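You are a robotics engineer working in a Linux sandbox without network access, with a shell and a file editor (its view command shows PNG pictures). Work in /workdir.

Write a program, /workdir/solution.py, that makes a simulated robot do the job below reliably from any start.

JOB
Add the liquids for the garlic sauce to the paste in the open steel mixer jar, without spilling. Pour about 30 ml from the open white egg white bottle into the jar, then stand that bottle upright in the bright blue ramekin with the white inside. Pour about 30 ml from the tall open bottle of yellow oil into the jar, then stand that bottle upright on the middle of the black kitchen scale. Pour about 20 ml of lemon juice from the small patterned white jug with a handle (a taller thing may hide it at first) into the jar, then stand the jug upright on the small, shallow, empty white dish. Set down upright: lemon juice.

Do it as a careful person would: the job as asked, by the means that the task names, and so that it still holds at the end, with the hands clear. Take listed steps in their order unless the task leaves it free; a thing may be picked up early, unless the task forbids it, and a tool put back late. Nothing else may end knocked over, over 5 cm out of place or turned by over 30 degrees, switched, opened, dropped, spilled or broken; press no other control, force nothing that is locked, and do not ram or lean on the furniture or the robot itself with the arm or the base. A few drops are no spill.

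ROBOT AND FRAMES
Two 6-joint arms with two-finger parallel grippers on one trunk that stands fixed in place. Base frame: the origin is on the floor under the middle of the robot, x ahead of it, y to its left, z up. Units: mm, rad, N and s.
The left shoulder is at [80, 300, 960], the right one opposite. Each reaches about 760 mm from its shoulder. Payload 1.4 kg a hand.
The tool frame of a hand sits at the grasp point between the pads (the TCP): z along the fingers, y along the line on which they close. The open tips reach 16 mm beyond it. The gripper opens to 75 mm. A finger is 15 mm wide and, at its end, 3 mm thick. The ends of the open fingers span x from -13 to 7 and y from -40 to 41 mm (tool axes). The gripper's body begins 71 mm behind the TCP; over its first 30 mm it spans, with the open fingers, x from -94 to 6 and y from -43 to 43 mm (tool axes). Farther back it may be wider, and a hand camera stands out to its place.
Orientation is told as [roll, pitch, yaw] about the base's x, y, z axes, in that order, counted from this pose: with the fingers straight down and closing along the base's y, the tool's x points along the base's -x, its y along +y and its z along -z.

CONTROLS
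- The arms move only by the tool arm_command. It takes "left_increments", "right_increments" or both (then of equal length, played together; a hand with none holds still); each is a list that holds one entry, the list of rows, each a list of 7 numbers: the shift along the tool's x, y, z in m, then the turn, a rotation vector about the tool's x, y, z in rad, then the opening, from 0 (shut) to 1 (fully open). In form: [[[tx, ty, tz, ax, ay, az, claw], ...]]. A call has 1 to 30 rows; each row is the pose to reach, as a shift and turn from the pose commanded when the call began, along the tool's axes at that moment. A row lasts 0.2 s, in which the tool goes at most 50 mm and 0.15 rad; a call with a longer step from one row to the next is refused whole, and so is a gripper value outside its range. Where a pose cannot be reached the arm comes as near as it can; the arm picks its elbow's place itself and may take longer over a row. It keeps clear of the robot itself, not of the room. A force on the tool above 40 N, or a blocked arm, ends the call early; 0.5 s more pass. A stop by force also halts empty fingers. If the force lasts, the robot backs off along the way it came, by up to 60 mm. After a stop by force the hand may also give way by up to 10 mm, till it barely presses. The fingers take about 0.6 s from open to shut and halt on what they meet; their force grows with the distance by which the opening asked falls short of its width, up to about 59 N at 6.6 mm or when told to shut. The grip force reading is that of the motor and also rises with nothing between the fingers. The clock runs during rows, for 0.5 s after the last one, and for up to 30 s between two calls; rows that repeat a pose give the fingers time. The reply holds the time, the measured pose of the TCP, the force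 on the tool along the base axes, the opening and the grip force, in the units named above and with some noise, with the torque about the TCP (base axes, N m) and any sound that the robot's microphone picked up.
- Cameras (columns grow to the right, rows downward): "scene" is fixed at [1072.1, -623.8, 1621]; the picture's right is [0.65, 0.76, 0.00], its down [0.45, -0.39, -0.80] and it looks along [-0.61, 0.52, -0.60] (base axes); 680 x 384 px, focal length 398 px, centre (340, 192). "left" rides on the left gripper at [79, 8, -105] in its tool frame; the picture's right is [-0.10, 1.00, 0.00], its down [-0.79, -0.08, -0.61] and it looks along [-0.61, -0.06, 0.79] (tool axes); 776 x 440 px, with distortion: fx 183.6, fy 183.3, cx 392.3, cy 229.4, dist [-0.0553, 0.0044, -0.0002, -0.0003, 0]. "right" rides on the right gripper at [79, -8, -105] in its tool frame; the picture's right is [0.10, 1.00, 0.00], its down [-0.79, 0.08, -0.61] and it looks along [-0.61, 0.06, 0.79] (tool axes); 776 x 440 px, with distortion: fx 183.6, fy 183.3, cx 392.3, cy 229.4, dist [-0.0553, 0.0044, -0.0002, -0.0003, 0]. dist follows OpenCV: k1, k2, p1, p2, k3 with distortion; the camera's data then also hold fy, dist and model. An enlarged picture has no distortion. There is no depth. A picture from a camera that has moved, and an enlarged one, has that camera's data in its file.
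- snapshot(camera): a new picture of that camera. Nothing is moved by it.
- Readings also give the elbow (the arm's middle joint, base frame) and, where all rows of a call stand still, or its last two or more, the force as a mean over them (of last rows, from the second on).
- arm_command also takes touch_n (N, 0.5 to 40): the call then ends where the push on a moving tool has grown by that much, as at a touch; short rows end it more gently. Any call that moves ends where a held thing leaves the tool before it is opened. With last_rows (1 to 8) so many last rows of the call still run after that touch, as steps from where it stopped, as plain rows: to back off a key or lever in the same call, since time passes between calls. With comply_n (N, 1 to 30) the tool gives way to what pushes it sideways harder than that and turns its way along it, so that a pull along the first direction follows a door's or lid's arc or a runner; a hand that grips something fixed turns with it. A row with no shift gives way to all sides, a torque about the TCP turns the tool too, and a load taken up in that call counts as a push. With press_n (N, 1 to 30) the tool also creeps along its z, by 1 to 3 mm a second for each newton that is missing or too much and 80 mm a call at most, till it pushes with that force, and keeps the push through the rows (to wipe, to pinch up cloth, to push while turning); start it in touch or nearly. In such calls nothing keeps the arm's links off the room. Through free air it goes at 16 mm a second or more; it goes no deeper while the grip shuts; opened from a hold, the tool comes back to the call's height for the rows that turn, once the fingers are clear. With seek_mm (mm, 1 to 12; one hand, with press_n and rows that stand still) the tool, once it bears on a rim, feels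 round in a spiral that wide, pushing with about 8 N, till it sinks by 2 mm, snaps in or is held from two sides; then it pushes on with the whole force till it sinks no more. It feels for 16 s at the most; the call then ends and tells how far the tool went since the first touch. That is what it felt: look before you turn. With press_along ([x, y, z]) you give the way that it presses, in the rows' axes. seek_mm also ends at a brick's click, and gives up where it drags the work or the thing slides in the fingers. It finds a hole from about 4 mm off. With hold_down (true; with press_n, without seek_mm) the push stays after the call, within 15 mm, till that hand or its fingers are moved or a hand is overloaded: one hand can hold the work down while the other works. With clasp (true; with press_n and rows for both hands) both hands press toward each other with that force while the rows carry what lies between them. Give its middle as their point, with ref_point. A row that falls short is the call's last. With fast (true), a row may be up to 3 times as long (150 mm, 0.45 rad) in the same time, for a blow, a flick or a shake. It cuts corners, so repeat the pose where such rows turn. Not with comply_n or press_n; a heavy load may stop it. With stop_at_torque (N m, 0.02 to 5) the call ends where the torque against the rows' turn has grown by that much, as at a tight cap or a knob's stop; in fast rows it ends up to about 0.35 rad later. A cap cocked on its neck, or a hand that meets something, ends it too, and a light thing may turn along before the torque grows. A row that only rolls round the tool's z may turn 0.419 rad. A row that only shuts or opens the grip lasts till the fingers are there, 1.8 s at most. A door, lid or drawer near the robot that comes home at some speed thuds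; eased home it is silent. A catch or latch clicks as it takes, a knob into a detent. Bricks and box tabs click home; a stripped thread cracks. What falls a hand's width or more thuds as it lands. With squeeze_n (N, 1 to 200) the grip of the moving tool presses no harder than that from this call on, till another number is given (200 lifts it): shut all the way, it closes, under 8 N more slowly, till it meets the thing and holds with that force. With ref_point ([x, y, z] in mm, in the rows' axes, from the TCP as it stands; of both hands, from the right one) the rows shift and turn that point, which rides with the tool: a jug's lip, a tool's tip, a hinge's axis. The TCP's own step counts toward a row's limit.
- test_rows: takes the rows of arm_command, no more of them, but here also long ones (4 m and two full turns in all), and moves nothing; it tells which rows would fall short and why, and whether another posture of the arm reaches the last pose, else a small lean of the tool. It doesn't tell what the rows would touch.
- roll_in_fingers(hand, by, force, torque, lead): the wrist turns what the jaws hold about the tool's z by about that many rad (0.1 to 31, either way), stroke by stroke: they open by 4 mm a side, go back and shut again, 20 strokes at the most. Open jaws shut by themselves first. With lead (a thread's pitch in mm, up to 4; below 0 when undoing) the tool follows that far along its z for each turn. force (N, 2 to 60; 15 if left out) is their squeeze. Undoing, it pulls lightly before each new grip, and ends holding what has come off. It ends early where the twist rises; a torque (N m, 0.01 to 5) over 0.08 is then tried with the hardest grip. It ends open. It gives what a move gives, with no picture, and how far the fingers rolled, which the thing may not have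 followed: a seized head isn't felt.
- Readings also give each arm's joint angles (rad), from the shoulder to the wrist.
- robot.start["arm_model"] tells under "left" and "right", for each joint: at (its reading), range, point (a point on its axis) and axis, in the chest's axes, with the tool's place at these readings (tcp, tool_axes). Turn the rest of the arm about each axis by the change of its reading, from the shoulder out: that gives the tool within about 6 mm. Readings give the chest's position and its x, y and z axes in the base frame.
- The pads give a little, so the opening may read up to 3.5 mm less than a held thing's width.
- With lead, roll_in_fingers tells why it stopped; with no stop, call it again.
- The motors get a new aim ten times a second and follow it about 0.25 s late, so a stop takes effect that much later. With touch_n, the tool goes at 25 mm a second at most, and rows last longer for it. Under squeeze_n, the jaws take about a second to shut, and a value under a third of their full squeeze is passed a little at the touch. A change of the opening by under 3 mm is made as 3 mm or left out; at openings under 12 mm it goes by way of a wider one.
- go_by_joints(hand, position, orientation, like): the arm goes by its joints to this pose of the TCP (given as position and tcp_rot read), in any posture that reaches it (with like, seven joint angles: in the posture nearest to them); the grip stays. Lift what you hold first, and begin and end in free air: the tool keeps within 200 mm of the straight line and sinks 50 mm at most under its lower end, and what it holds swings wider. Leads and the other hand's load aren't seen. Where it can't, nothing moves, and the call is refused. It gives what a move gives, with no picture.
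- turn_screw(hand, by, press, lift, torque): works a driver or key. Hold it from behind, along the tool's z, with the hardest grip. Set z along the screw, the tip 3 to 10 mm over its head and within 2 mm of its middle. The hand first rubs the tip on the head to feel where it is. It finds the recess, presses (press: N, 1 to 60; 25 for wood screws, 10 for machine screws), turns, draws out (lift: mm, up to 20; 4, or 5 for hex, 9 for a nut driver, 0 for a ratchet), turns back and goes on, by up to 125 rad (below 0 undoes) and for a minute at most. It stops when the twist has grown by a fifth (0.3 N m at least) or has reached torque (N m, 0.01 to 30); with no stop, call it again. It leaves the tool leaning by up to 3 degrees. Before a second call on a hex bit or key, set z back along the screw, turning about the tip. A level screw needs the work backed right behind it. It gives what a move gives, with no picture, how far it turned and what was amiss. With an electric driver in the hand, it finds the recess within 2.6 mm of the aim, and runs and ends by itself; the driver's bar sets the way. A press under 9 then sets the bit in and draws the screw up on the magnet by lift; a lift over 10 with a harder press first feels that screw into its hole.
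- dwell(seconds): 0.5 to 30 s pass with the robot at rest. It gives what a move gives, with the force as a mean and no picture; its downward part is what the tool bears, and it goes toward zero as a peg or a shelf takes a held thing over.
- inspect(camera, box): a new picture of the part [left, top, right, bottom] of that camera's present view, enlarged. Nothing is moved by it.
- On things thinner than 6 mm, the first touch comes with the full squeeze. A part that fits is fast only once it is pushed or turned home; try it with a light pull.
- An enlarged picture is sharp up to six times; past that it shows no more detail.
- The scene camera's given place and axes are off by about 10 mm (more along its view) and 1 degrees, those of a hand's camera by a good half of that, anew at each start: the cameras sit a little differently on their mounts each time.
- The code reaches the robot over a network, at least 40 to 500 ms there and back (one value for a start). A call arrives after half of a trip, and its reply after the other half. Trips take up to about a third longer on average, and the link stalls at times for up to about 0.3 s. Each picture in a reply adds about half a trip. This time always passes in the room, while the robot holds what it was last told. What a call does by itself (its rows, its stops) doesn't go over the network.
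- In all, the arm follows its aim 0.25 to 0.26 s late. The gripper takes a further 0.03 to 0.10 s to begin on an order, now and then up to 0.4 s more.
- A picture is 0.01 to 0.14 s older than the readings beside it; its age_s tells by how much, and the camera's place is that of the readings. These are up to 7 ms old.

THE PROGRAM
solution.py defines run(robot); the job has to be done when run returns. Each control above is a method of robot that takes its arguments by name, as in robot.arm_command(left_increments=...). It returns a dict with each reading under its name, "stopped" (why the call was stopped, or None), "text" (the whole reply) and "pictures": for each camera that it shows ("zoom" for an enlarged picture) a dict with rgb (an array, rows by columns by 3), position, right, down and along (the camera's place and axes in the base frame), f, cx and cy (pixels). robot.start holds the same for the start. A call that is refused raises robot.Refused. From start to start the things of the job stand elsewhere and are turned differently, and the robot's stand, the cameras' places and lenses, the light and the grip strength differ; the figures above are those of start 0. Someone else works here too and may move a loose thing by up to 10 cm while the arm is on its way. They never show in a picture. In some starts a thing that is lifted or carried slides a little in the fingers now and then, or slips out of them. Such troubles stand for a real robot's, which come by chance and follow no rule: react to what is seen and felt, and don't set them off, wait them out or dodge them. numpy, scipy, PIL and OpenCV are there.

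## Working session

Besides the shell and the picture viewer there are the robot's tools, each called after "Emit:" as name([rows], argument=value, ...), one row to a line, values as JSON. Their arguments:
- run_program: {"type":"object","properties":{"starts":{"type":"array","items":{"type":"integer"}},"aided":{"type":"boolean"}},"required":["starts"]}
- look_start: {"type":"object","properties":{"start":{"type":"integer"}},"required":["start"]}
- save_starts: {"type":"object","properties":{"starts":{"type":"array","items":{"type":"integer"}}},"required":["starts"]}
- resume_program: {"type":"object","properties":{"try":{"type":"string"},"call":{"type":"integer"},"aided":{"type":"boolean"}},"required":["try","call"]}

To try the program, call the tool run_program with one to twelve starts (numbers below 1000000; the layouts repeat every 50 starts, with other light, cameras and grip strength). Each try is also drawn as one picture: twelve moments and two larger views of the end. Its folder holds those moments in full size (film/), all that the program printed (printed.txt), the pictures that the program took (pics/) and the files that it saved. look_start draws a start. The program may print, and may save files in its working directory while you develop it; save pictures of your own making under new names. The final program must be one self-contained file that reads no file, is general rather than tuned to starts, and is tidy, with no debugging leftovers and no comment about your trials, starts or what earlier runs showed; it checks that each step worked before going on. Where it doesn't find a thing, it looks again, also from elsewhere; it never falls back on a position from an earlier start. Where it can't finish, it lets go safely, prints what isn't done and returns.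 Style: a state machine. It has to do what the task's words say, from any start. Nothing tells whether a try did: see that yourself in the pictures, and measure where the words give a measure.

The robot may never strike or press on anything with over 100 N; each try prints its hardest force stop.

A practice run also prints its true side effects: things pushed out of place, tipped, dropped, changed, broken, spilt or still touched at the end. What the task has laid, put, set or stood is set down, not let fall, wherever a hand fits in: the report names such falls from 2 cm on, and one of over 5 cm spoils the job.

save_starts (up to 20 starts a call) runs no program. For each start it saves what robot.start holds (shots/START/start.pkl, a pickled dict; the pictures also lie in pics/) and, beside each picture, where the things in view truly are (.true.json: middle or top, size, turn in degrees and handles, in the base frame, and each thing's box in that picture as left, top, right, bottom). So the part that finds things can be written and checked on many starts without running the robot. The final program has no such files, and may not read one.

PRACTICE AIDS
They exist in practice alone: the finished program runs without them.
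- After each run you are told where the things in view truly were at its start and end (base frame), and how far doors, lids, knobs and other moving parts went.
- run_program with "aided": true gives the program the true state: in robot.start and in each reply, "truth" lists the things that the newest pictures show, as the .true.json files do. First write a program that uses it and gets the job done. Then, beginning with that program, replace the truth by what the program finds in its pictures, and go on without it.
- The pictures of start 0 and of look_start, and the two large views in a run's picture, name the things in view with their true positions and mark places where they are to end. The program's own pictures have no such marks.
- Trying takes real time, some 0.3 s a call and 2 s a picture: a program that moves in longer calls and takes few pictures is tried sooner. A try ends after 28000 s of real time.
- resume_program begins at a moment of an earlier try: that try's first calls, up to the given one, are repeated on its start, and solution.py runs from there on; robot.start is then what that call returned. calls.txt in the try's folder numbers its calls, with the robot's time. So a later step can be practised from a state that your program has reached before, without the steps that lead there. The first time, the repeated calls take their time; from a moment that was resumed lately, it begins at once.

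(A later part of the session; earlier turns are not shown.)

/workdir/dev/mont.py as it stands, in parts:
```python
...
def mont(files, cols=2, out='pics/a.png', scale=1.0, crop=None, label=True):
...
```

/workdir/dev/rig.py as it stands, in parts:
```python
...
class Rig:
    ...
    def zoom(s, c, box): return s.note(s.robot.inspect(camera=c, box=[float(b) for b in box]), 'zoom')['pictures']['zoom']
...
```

Emit:
run_program(starts=[0,6,9,13,19,22], aided=true)

```text
start 0: the program ran to its end; ended at 31 s after 30 calls; force stops 0; side effects: none; picture: runs/014_start0/film.png
truly, at the start (base frame, mm): egg white bottle middle [506.0, 76.0, 969.0], turned -94.0 degrees; steel mixer jar middle [654.0, -20.0, 986.0], turned -180.0 degrees; ramekin middle [509.0, 238.0, 923.0], turned 171.0 degrees; oil bottle middle [620.0, -162.0, 1009.0], turned 151.0 degrees; kitchen scale pan top [598.0, -350.0, 918.0], turned -90.0 degrees; lemon juice jug middle [730.0, -225.0, 940.0], turned -90.0 degrees; dip dish middle [494.0, -175.0, 913.0], turned -171.0 degrees; kitchen scale tare button middle [494.0, -405.0, 919.0], slid to -0.0 (shut 0.0, open 2.0); kitchen scale middle [580.0, -350.0, 909.0], turned -90.0 degrees; egg white bottle cap middle [550.0, 350.0, 908.0], turned -90.0 degrees; lid clip middle [510.0, 591.0, 918.0], turned to 0.0 degrees (shut 0.0, open 95.0); top drawer middle [689.0, -58.0, 779.0], slid to 0.0 (shut 0.0, open 475.0); lid clip middle [636.0, 534.0, 918.0], turned to 0.0 degrees (shut 0.0, open 95.0); salt pot middle [750.0, -515.0, 920.0], turned -90.0 degrees; domed lid middle [590.0, 600.0, 950.0], turned -90.0 degrees; small feed cap middle [590.0, 600.0, 1004.0], turned -90.0 degrees
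truly, at the end (base frame, mm): egg white bottle middle [506.0, 76.0, 969.0], turned -94.0 degrees; steel mixer jar middle [654.0, -20.0, 986.0], turned -180.0 degrees; ramekin middle [509.0, 238.0, 923.0], turned 171.0 degrees; oil bottle middle [620.0, -162.0, 1009.0], turned 151.0 degrees; kitchen scale pan top [598.0, -350.0, 918.0], turned -90.0 degrees; lemon juice jug middle [730.0, -225.0, 940.0], turned -90.0 degrees; dip dish middle [494.0, -175.0, 913.0], turned -171.0 degrees; kitchen scale tare button middle [494.0, -405.0, 919.0], slid to -0.0 (shut 0.0, open 2.0); egg white bottle cap middle [550.0, 350.0, 908.0], turned -90.0 degrees; kitchen scale middle [580.0, -350.0, 909.0], turned -90.0 degrees; lid clip middle [510.0, 591.0, 918.0], turned to 0.0 degrees (shut 0.0, open 95.0); small feed cap middle [590.0, 600.0, 1004.0], turned -90.0 degrees; lid clip middle [636.0, 534.0, 918.0], turned to 0.0 degrees (shut 0.0, open 95.0); domed lid middle [590.0, 600.0, 950.0], turned -90.0 degrees
truly, parts that move: kitchen scale tare button slides from 0 (shut) to 2 (open) mm: -0 at the start, -0 to -0 on the way, -0 at the end; lid clip turns from 0 (shut) to 95 (open) degrees: 0 at the start, 0 to 0 on the way, 0 at the end; top drawer slides from 0 (shut) to 475 (open) mm: 0 at the start, 0 to 0 on the way, 0 at the end; lid clip turns from 0 (shut) to 95 (open) degrees: 0 at the start, 0 to 0 on the way, 0 at the end; speed dial turns from 0 (shut) to 120 (open) degrees: 0 at the start, 0 to 0 on the way, 0 at the end
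began 04:25:30
62.28678297996521 04:26:32

start 6: the program ran to its end; ended at 31 s after 30 calls; force stops 0; side effects: none; picture: runs/014_start6/film.png
truly, at the start (base frame, mm): egg white bottle middle [556.0, 177.0, 969.0], turned -76.0 degrees; steel mixer jar middle [554.0, -20.0, 986.0], turned -180.0 degrees; ramekin middle [560.0, 290.0, 923.0], turned 144.0 degrees; oil bottle middle [539.0, -185.0, 1009.0], turned 62.0 degrees; kitchen scale pan top [498.0, -350.0, 918.0], turned -90.0 degrees; lemon juice jug middle [649.0, -241.0, 940.0], turned 81.0 degrees; dip dish middle [409.0, -174.0, 913.0], turned -168.0 degrees; egg white bottle cap middle [450.0, 350.0, 908.0], turned -90.0 degrees; kitchen scale middle [480.0, -350.0, 909.0], turned -90.0 degrees; lid clip middle [410.0, 591.0, 918.0], turned to 0.0 degrees (shut 0.0, open 95.0); lid clip middle [536.0, 534.0, 918.0], turned to 0.0 degrees (shut 0.0, open 95.0); domed lid middle [490.0, 600.0, 950.0], turned -90.0 degrees; small feed cap middle [490.0, 600.0, 1004.0], turned -90.0 degrees; top drawer middle [589.0, -58.0, 779.0], slid to 0.0 (shut 0.0, open 475.0); salt pot middle [650.0, -515.0, 920.0], turned -90.0 degrees; speed dial middle [662.0, 103.0, 970.0], turned to 0.0 degrees (shut 0.0, open 120.0)
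truly, at the end (base frame, mm): egg white bottle middle [556.0, 177.0, 969.0], turned -76.0 degrees; steel mixer jar middle [554.0, -20.0, 986.0], turned -180.0 degrees; ramekin middle [560.0, 290.0, 923.0], turned 144.0 degrees; oil bottle middle [539.0, -185.0, 1009.0], turned 62.0 degrees; kitchen scale pan top [498.0, -350.0, 918.0], turned -90.0 degrees; lemon juice jug middle [649.0, -241.0, 940.0], turned 81.0 degrees; dip dish middle [409.0, -174.0, 913.0], turned -168.0 degrees; kitchen scale tare button middle [394.0, -405.0, 919.0], slid to -0.0 (shut 0.0, open 2.0); egg white bottle cap middle [450.0, 350.0, 908.0], turned -90.0 degrees; kitchen scale middle [480.0, -350.0, 909.0], turned -90.0 degrees; lid clip middle [410.0, 591.0, 918.0], turned to 0.0 degrees (shut 0.0, open 95.0); small feed cap middle [490.0, 600.0, 1004.0], turned -90.0 degrees; lid clip middle [536.0, 534.0, 918.0], turned to 0.0 degrees (shut 0.0, open 95.0); domed lid middle [490.0, 600.0, 950.0], turned -90.0 degrees; salt pot middle [650.0, -515.0, 920.0], turned -90.0 degrees; speed dial middle [662.0, 103.0, 970.0], turned to 0.0 degrees (shut 0.0, open 120.0)
truly, parts that move: lid clip turns from 0 (shut) to 95 (open) degrees: 0 at the start, 0 to 0 on the way, 0 at the end; lid clip turns from 0 (shut) to 95 (open) degrees: 0 at the start, 0 to 0 on the way, 0 at the end; top drawer slides from 0 (shut) to 475 (open) mm: 0 at the start, 0 to 0 on the way, 0 at the end; speed dial turns from 0 (shut) to 120 (open) degrees: 0 at the start, 0 to 0 on the way, 0 at the end; drive coupler turns from 0 (shut) to 360 (open) degrees: -0 at the start, -0 to -0 on the way, -0 at the end; kitchen scale tare button slides from 0 (shut) to 2 (open) mm: -0 at the start, -0 to -0 on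 the way, -0 at the end; overload reset button slides from 0 (shut) to 3 (open) mm: -0 at the start, -0 to -0 on the way, -0 at the end; lid clip turns from 0 (shut) to 95 (open) degrees: 0 at the start, 0 to 0 on the way, 0 at the end
began 04:26:09
55.45726156234741 04:27:05

start 9: the program ran to its end; ended at 33 s after 30 calls; force stops 0; side effects: none; picture: runs/014_start9/film.png
truly, at the start (base frame, mm): egg white bottle middle [390.0, 174.0, 969.0], turned -60.0 degrees; steel mixer jar middle [459.0, 19.0, 986.0], turned -175.0 degrees; ramekin middle [530.0, 264.0, 923.0], turned 166.0 degrees; oil bottle middle [527.0, -132.0, 1009.0], turned -89.0 degrees; kitchen scale pan top [498.0, -350.0, 918.0], turned -90.0 degrees; lemon juice jug middle [643.0, -205.0, 940.0], turned -97.0 degrees; dip dish middle [397.0, -173.0, 913.0], turned 44.0 degrees; kitchen scale tare button middle [394.0, -405.0, 919.0], slid to -0.0 (shut 0.0, open 2.0); egg white bottle cap middle [450.0, 350.0, 908.0], turned -90.0 degrees; kitchen scale middle [480.0, -350.0, 909.0], turned -90.0 degrees; lid clip middle [410.0, 591.0, 918.0], turned to 0.0 degrees (shut 0.0, open 95.0); lid clip middle [536.0, 534.0, 918.0], turned to 0.0 degrees (shut 0.0, open 95.0); domed lid middle [490.0, 600.0, 950.0], turned -90.0 degrees; small feed cap middle [490.0, 600.0, 1004.0], turned -90.0 degrees; top drawer middle [589.0, -58.0, 779.0], slid to 0.0 (shut 0.0, open 475.0); salt pot middle [650.0, -515.0, 920.0], turned -90.0 degrees
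truly, at the end (base frame, mm): egg white bottle middle [390.0, 174.0, 969.0], turned -60.0 degrees; steel mixer jar middle [459.0, 19.0, 986.0], turned -175.0 degrees; ramekin middle [530.0, 264.0, 923.0], turned 166.0 degrees; oil bottle middle [527.0, -132.0, 1009.0], turned -89.0 degrees; kitchen scale pan top [498.0, -350.0, 918.0], turned -90.0 degrees; lemon juice jug middle [643.0, -205.0, 940.0], turned -97.0 degrees; dip dish middle [397.0, -173.0, 913.0], turned 44.0 degrees; kitchen scale tare button middle [394.0, -405.0, 919.0], slid to -0.0 (shut 0.0, open 2.0); kitchen scale middle [480.0, -350.0, 909.0], turned -90.0 degrees; egg white bottle cap middle [450.0, 350.0, 908.0], turned -90.0 degrees; lid clip middle [410.0, 591.0, 918.0], turned to 0.0 degrees (shut 0.0, open 95.0); small feed cap middle [490.0, 600.0, 1004.0], turned -90.0 degrees; lid clip middle [536.0, 534.0, 918.0], turned to 0.0 degrees (shut 0.0, open 95.0); domed lid middle [490.0, 600.0, 950.0], turned -90.0 degrees; salt pot middle [650.0, -515.0, 920.0], turned -90.0 degrees; speed dial middle [662.0, 103.0, 970.0], turned to 0.0 degrees (shut 0.0, open 120.0)
truly, parts that move: kitchen scale tare button slides from 0 (shut) to 2 (open) mm: -0 at the start, -0 to -0 on the way, -0 at the end; lid clip turns from 0 (shut) to 95 (open) degrees: 0 at the start, 0 to 0 on the way, 0 at the end; lid clip turns from 0 (shut) to 95 (open) degrees: 0 at the start, 0 to 0 on the way, 0 at the end; top drawer slides from 0 (shut) to 475 (open) mm: 0 at the start, 0 to 0 on the way, 0 at the end; speed dial turns from 0 (shut) to 120 (open) degrees: 0 at the start, 0 to 0 on the way, 0 at the end; overload reset button slides from 0 (shut) to 3 (open) mm: -0 at the start, -0 to -0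 on the way, -0 at the end; lid clip turns from 0 (shut) to 95 (open) degrees: 0 at the start, 0 to 0 on the way, 0 at the end; drive coupler turns from 0 (shut) to 360 (open) degrees: -0 at the start, -0 to -0 on the way, -0 at the end
began 04:26:11
58.71041297912598 04:27:09

start 13: the program ran to its end; ended at 33 s after 30 calls; force stops 0; side effects: none; picture: runs/014_start13/film.png
truly, at the start (base frame, mm): egg white bottle middle [571.0, 164.0, 969.0], turned 155.0 degrees; steel mixer jar middle [607.0, -2.0, 986.0], turned -3.0 degrees; ramekin middle [655.0, 343.0, 923.0], turned 94.0 degrees; oil bottle middle [622.0, -179.0, 1009.0], turned 140.0 degrees; kitchen scale pan top [598.0, -350.0, 918.0], turned -90.0 degrees; lemon juice jug middle [730.0, -225.0, 940.0], turned -90.0 degrees; dip dish middle [502.0, -169.0, 913.0], turned 96.0 degrees; egg white bottle cap middle [550.0, 350.0, 908.0], turned -90.0 degrees; kitchen scale middle [580.0, -350.0, 909.0], turned -90.0 degrees; lid clip middle [510.0, 591.0, 918.0], turned to 0.0 degrees (shut 0.0, open 95.0); lid clip middle [636.0, 534.0, 918.0], turned to 0.0 degrees (shut 0.0, open 95.0); domed lid middle [590.0, 600.0, 950.0], turned -90.0 degrees; small feed cap middle [590.0, 600.0, 1004.0], turned -90.0 degrees; top drawer middle [689.0, -58.0, 779.0], slid to 0.0 (shut 0.0, open 475.0); salt pot middle [750.0, -515.0, 920.0], turned -90.0 degrees; speed dial middle [762.0, 103.0, 970.0], turned to 0.0 degrees (shut 0.0, open 120.0)
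truly, at the end (base frame, mm): egg white bottle middle [571.0, 164.0, 969.0], turned 155.0 degrees; steel mixer jar middle [607.0, -2.0, 986.0], turned -3.0 degrees; ramekin middle [655.0, 343.0, 923.0], turned 94.0 degrees; oil bottle middle [622.0, -179.0, 1009.0], turned 140.0 degrees; kitchen scale pan top [598.0, -350.0, 918.0], turned -90.0 degrees; lemon juice jug middle [730.0, -225.0, 940.0], turned -90.0 degrees; dip dish middle [502.0, -169.0, 913.0], turned 96.0 degrees; kitchen scale tare button middle [494.0, -405.0, 919.0], slid to -0.0 (shut 0.0, open 2.0); egg white bottle cap middle [550.0, 350.0, 908.0], turned -90.0 degrees; kitchen scale middle [580.0, -350.0, 909.0], turned -90.0 degrees; lid clip middle [510.0, 591.0, 918.0], turned to 0.0 degrees (shut 0.0, open 95.0); small feed cap middle [590.0, 600.0, 1004.0], turned -90.0 degrees; lid clip middle [636.0, 534.0, 918.0], turned to 0.0 degrees (shut 0.0, open 95.0); domed lid middle [590.0, 600.0, 950.0], turned -90.0 degrees
truly, parts that move: lid clip turns from 0 (shut) to 95 (open) degrees: 0 at the start, 0 to 0 on the way, 0 at the end; lid clip turns from 0 (shut) to 95 (open) degrees: 0 at the start, 0 to 0 on the way, 0 at the end; top drawer slides from 0 (shut) to 475 (open) mm: 0 at the start, 0 to 0 on the way, 0 at the end; speed dial turns from 0 (shut) to 120 (open) degrees: 0 at the start, 0 to 0 on the way, 0 at the end; kitchen scale tare button slides from 0 (shut) to 2 (open) mm: -0 at the start, -0 to -0 on the way, -0 at the end; overload reset button slides from 0 (shut) to 3 (open) mm: -0 at the start, -0 to -0 on the way, -0 at the end; lid clip turns from 0 (shut) to 95 (open) degrees: 0 at the start, 0 to 0 on the way, 0 at the end
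began 04:25:31
64.57962608337402 04:26:36

start 19: the program ran to its end; ended at 35 s after 30 calls; force stops 0; side effects: none; picture: runs/014_start19/film.png
truly, at the start (base frame, mm): egg white bottle middle [502.0, 216.0, 969.0], turned 16.0 degrees; steel mixer jar middle [480.0, 77.0, 986.0], turned 178.0 degrees; ramekin middle [543.0, 386.0, 923.0], turned 117.0 degrees; oil bottle middle [536.0, -162.0, 1009.0], turned 88.0 degrees; kitchen scale pan top [498.0, -300.0, 918.0], turned -90.0 degrees; lemon juice jug middle [632.0, -147.0, 940.0], turned -14.0 degrees; dip dish middle [410.0, -90.0, 913.0], turned -90.0 degrees; kitchen scale middle [480.0, -300.0, 909.0], turned -90.0 degrees; egg white bottle cap middle [450.0, 400.0, 908.0], turned -90.0 degrees; lid clip middle [410.0, 641.0, 918.0], turned to 0.0 degrees (shut 0.0, open 95.0); lid clip middle [536.0, 584.0, 918.0], turned to 0.0 degrees (shut 0.0, open 95.0); salt pot middle [650.0, -465.0, 920.0], turned -90.0 degrees; speed dial middle [662.0, 153.0, 970.0], turned to 0.0 degrees (shut 0.0, open 120.0); domed lid middle [490.0, 650.0, 950.0], turned -90.0 degrees; small feed cap middle [490.0, 650.0, 1004.0], turned -90.0 degrees; top drawer middle [589.0, -8.0, 779.0], slid to 0.0 (shut 0.0, open 475.0)
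truly, at the end (base frame, mm): egg white bottle middle [502.0, 216.0, 969.0], turned 16.0 degrees; steel mixer jar middle [480.0, 77.0, 986.0], turned 178.0 degrees; ramekin middle [543.0, 386.0, 923.0], turned 117.0 degrees; oil bottle middle [536.0, -162.0, 1009.0], turned 88.0 degrees; kitchen scale pan top [498.0, -300.0, 918.0], turned -90.0 degrees; lemon juice jug middle [632.0, -147.0, 940.0], turned -14.0 degrees; dip dish middle [410.0, -90.0, 913.0], turned -90.0 degrees; kitchen scale tare button middle [394.0, -355.0, 919.0], slid to -0.0 (shut 0.0, open 2.0); kitchen scale middle [480.0, -300.0, 909.0], turned -90.0 degrees; egg white bottle cap middle [450.0, 400.0, 908.0], turned -90.0 degrees; lid clip middle [410.0, 641.0, 918.0], turned to 0.0 degrees (shut 0.0, open 95.0); lid clip middle [536.0, 584.0, 918.0], turned to 0.0 degrees (shut 0.0, open 95.0); small feed cap middle [490.0, 650.0, 1004.0], turned -90.0 degrees; salt pot middle [650.0, -465.0, 920.0], turned -90.0 degrees; domed lid middle [490.0, 650.0, 950.0], turned -90.0 degrees; speed dial middle [662.0, 153.0, 970.0], turned to 0.0 degrees (shut 0.0, open 120.0)
truly, parts that move: lid clip turns from 0 (shut) to 95 (open) degrees: 0 at the start, 0 to 0 on the way, 0 at the end; lid clip turns from 0 (shut) to 95 (open) degrees: 0 at the start, 0 to 0 on the way, 0 at the end; speed dial turns from 0 (shut) to 120 (open) degrees: 0 at the start, 0 to 0 on the way, 0 at the end; top drawer slides from 0 (shut) to 475 (open) mm: 0 at the start, 0 to 0 on the way, 0 at the end; drive coupler turns from 0 (shut) to 360 (open) degrees: -0 at the start, -0 to -0 on the way, -0 at the end; kitchen scale tare button slides from 0 (shut) to 2 (open) mm: -0 at the start, -0 to -0 on the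 way, -0 at the end; overload reset button slides from 0 (shut) to 3 (open) mm: -0 at the start, -0 to -0 on the way, -0 at the end; lid clip turns from 0 (shut) to 95 (open) degrees: 0 at the start, 0 to 0 on the way, 0 at the end
began 04:25:31
70.68075919151306 04:26:42

start 22: the program ran to its end; ended at 40 s after 30 calls; force stops 0; side effects: none; picture: runs/014_start22/film.png
truly, at the start (base frame, mm): egg white bottle middle [590.0, 248.0, 969.0], turned -148.0 degrees; steel mixer jar middle [554.0, 80.0, 986.0], turned -180.0 degrees; ramekin middle [441.0, 302.0, 923.0], turned 105.0 degrees; oil bottle middle [506.0, -92.0, 1009.0], turned 76.0 degrees; kitchen scale pan top [498.0, -250.0, 918.0], turned -90.0 degrees; lemon juice jug middle [630.0, -92.0, 940.0], turned 164.0 degrees; dip dish middle [410.0, -40.0, 913.0], turned -90.0 degrees; kitchen scale middle [480.0, -250.0, 909.0], turned -90.0 degrees; egg white bottle cap middle [450.0, 450.0, 908.0], turned -90.0 degrees; salt pot middle [650.0, -415.0, 920.0], turned -90.0 degrees; speed dial middle [662.0, 203.0, 970.0], turned to 0.0 degrees (shut 0.0, open 120.0); top drawer middle [589.0, 42.0, 779.0], slid to 0.0 (shut 0.0, open 475.0); lid clip middle [410.0, 691.0, 918.0], turned to 0.0 degrees (shut 0.0, open 95.0); lid clip middle [536.0, 634.0, 918.0], turned to 0.0 degrees (shut 0.0, open 95.0); domed lid middle [490.0, 700.0, 950.0], turned -90.0 degrees; clean floral bowl middle [680.0, -540.0, 928.0], turned -90.0 degrees
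truly, at the end (base frame, mm): egg white bottle middle [590.0, 248.0, 969.0], turned -148.0 degrees; steel mixer jar middle [554.0, 80.0, 986.0], turned -180.0 degrees; ramekin middle [441.0, 302.0, 923.0], turned 105.0 degrees; oil bottle middle [506.0, -92.0, 1009.0], turned 76.0 degrees; kitchen scale pan top [498.0, -250.0, 918.0], turned -90.0 degrees; lemon juice jug middle [630.0, -92.0, 940.0], turned 164.0 degrees; dip dish middle [410.0, -40.0, 913.0], turned -90.0 degrees; kitchen scale tare button middle [394.0, -305.0, 919.0], slid to -0.0 (shut 0.0, open 2.0); egg white bottle cap middle [450.0, 450.0, 908.0], turned -90.0 degrees; kitchen scale middle [480.0, -250.0, 909.0], turned -90.0 degrees; salt pot middle [650.0, -415.0, 920.0], turned -90.0 degrees; speed dial middle [662.0, 203.0, 970.0], turned to 0.0 degrees (shut 0.0, open 120.0); lid clip middle [536.0, 634.0, 918.0], turned to 0.0 degrees (shut 0.0, open 95.0); lid clip middle [410.0, 691.0, 918.0], turned to 0.0 degrees (shut 0.0, open 95.0); small feed cap middle [490.0, 700.0, 1004.0], turned -90.0 degrees; domed lid middle [490.0, 700.0, 950.0], turned -90.0 degrees
truly, parts that move: speed dial turns from 0 (shut) to 120 (open) degrees: 0 at the start, 0 to 0 on the way, 0 at the end; top drawer slides from 0 (shut) to 475 (open) mm: 0 at the start, 0 to 0 on the way, 0 at the end; lid clip turns from 0 (shut) to 95 (open) degrees: 0 at the start, 0 to 0 on the way, 0 at the end; lid clip turns from 0 (shut) to 95 (open) degrees: 0 at the start, 0 to 0 on the way, 0 at the end; drive coupler turns from 0 (shut) to 360 (open) degrees: -0 at the start, -0 to -0 on the way, -0 at the end; lid clip turns from 0 (shut) to 95 (open) degrees: 0 at the start, 0 to 0 on the way, 0 at the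 end; kitchen scale tare button slides from 0 (shut) to 2 (open) mm: -0 at the start, -0 to -0 on the way, -0 at the end; overload reset button slides from 0 (shut) to 3 (open) mm: -0 at the start, -0 to -0 on the way, -0 at the end
began 04:25:32
75.07581210136414 04:26:47
```

```bash
cd /workdir; ls runs/014_start9/pics | grep png | tr '\n' ' '; python3 - <<'EOF'
import sys,glob,cv2; sys.path.insert(0,'dev')
from mont import mont
ims=[]
for s in (9,19,22):
    f=sorted(glob.glob(f'runs/014_start{s}/pics/*zoom.png'))
    ims+=[cv2.rotate(cv2.imread(x),cv2.ROTATE_180) for x in f[:2]]
mont(ims,2)
EOF
```

```text
000_left.png 000_right.png 000_scene.png 003_left.png 004_zoom.png 006_right.png 007_zoom.png 008_scene.png 009_zoom.png 010_zoom.png 011_zoom.png 013_left.png 014_right.png 017_left.png 018_zoom.png 019_right.png 020_zoom.png 023_left.png 024_right.png 027_left.png 028_right.png 031_left.png 032_right.png 034_left.png 035_right.png 
```

View /workdir/pics/a.png

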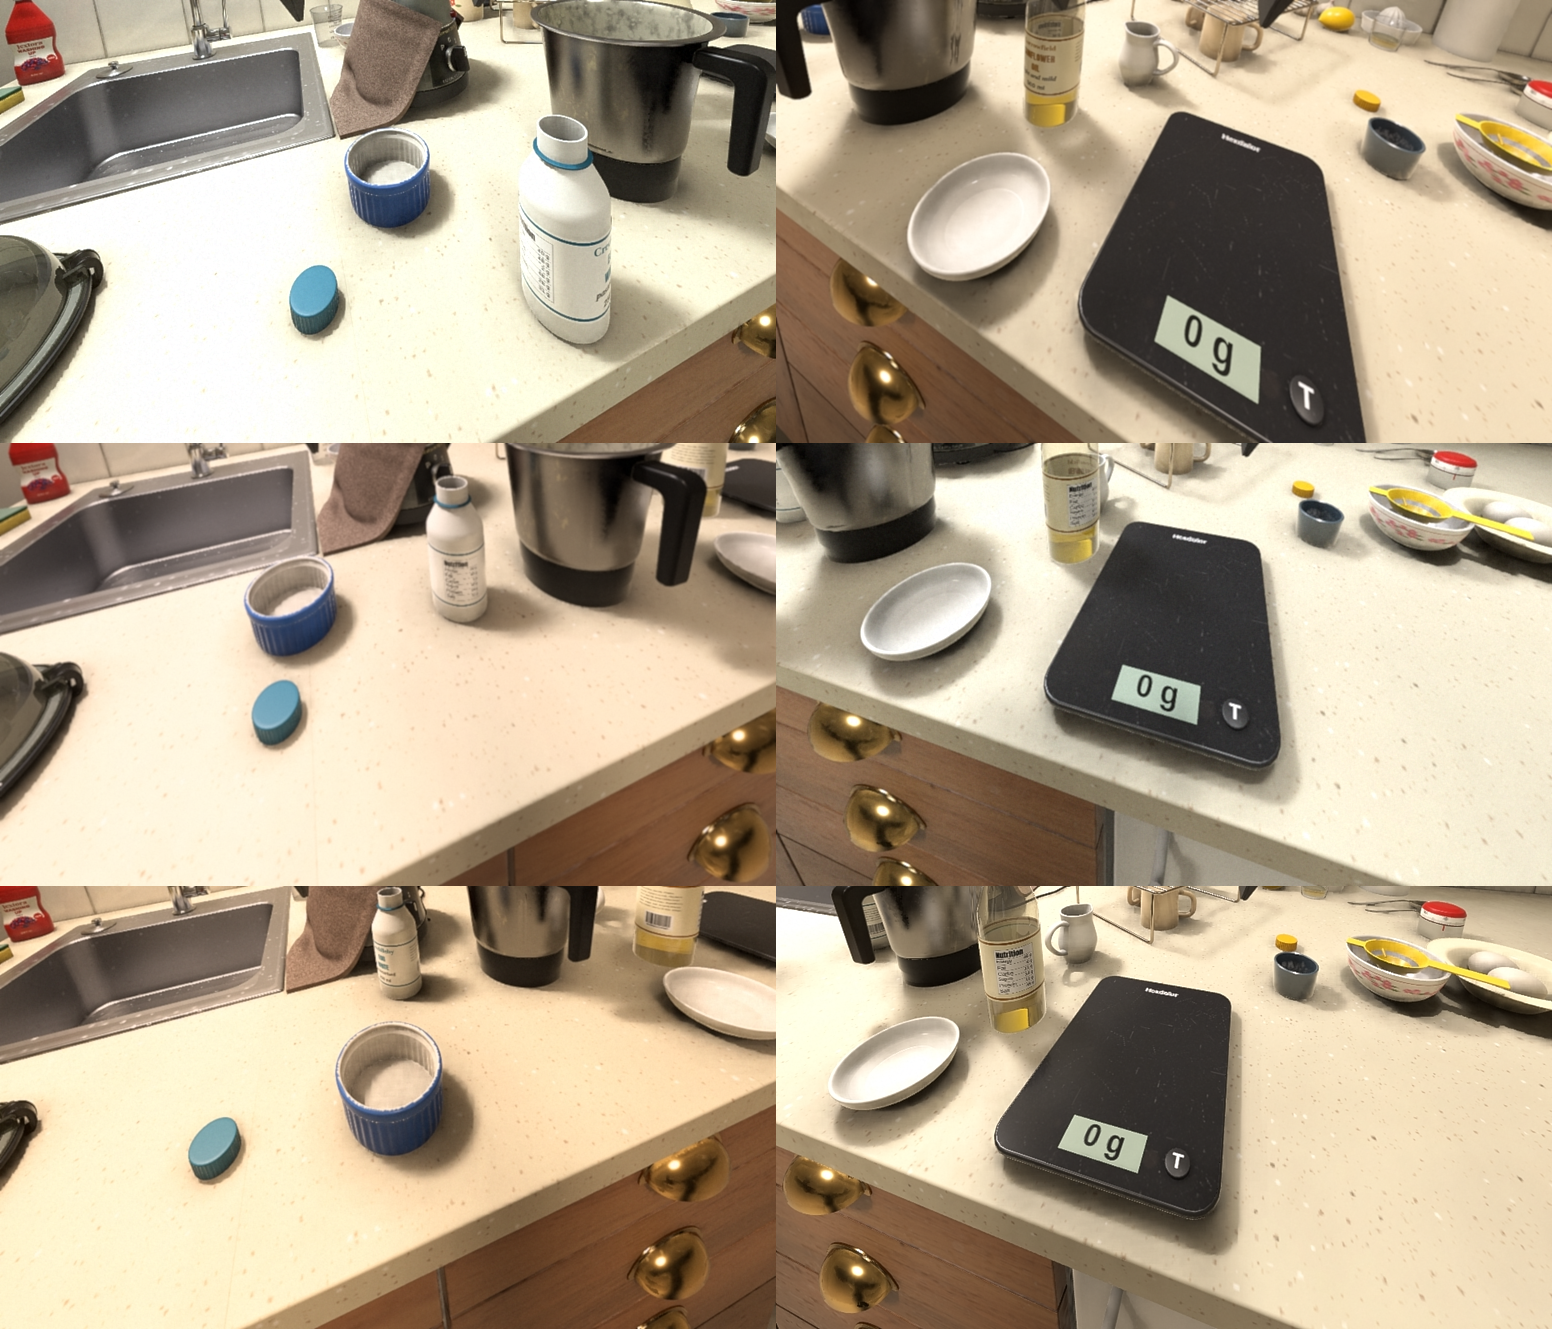

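```bash
cd /workdir; ls; ls runs | tail -30; wc -l dev/*.py solution.py
```

```text
dev
pics
runs
shots
solution.py
start0
003_start0
004_start0
005_start0
006_start0
007_start0
008_start0
009_start0
010_start0
011_start0
012_start0
013_start0
014_start0
014_start13
014_start19
014_start22
014_start6
014_start9
   73 dev/kin.py
   22 dev/mont.py
  129 dev/rig.py
   31 solution.py
  255 total
```

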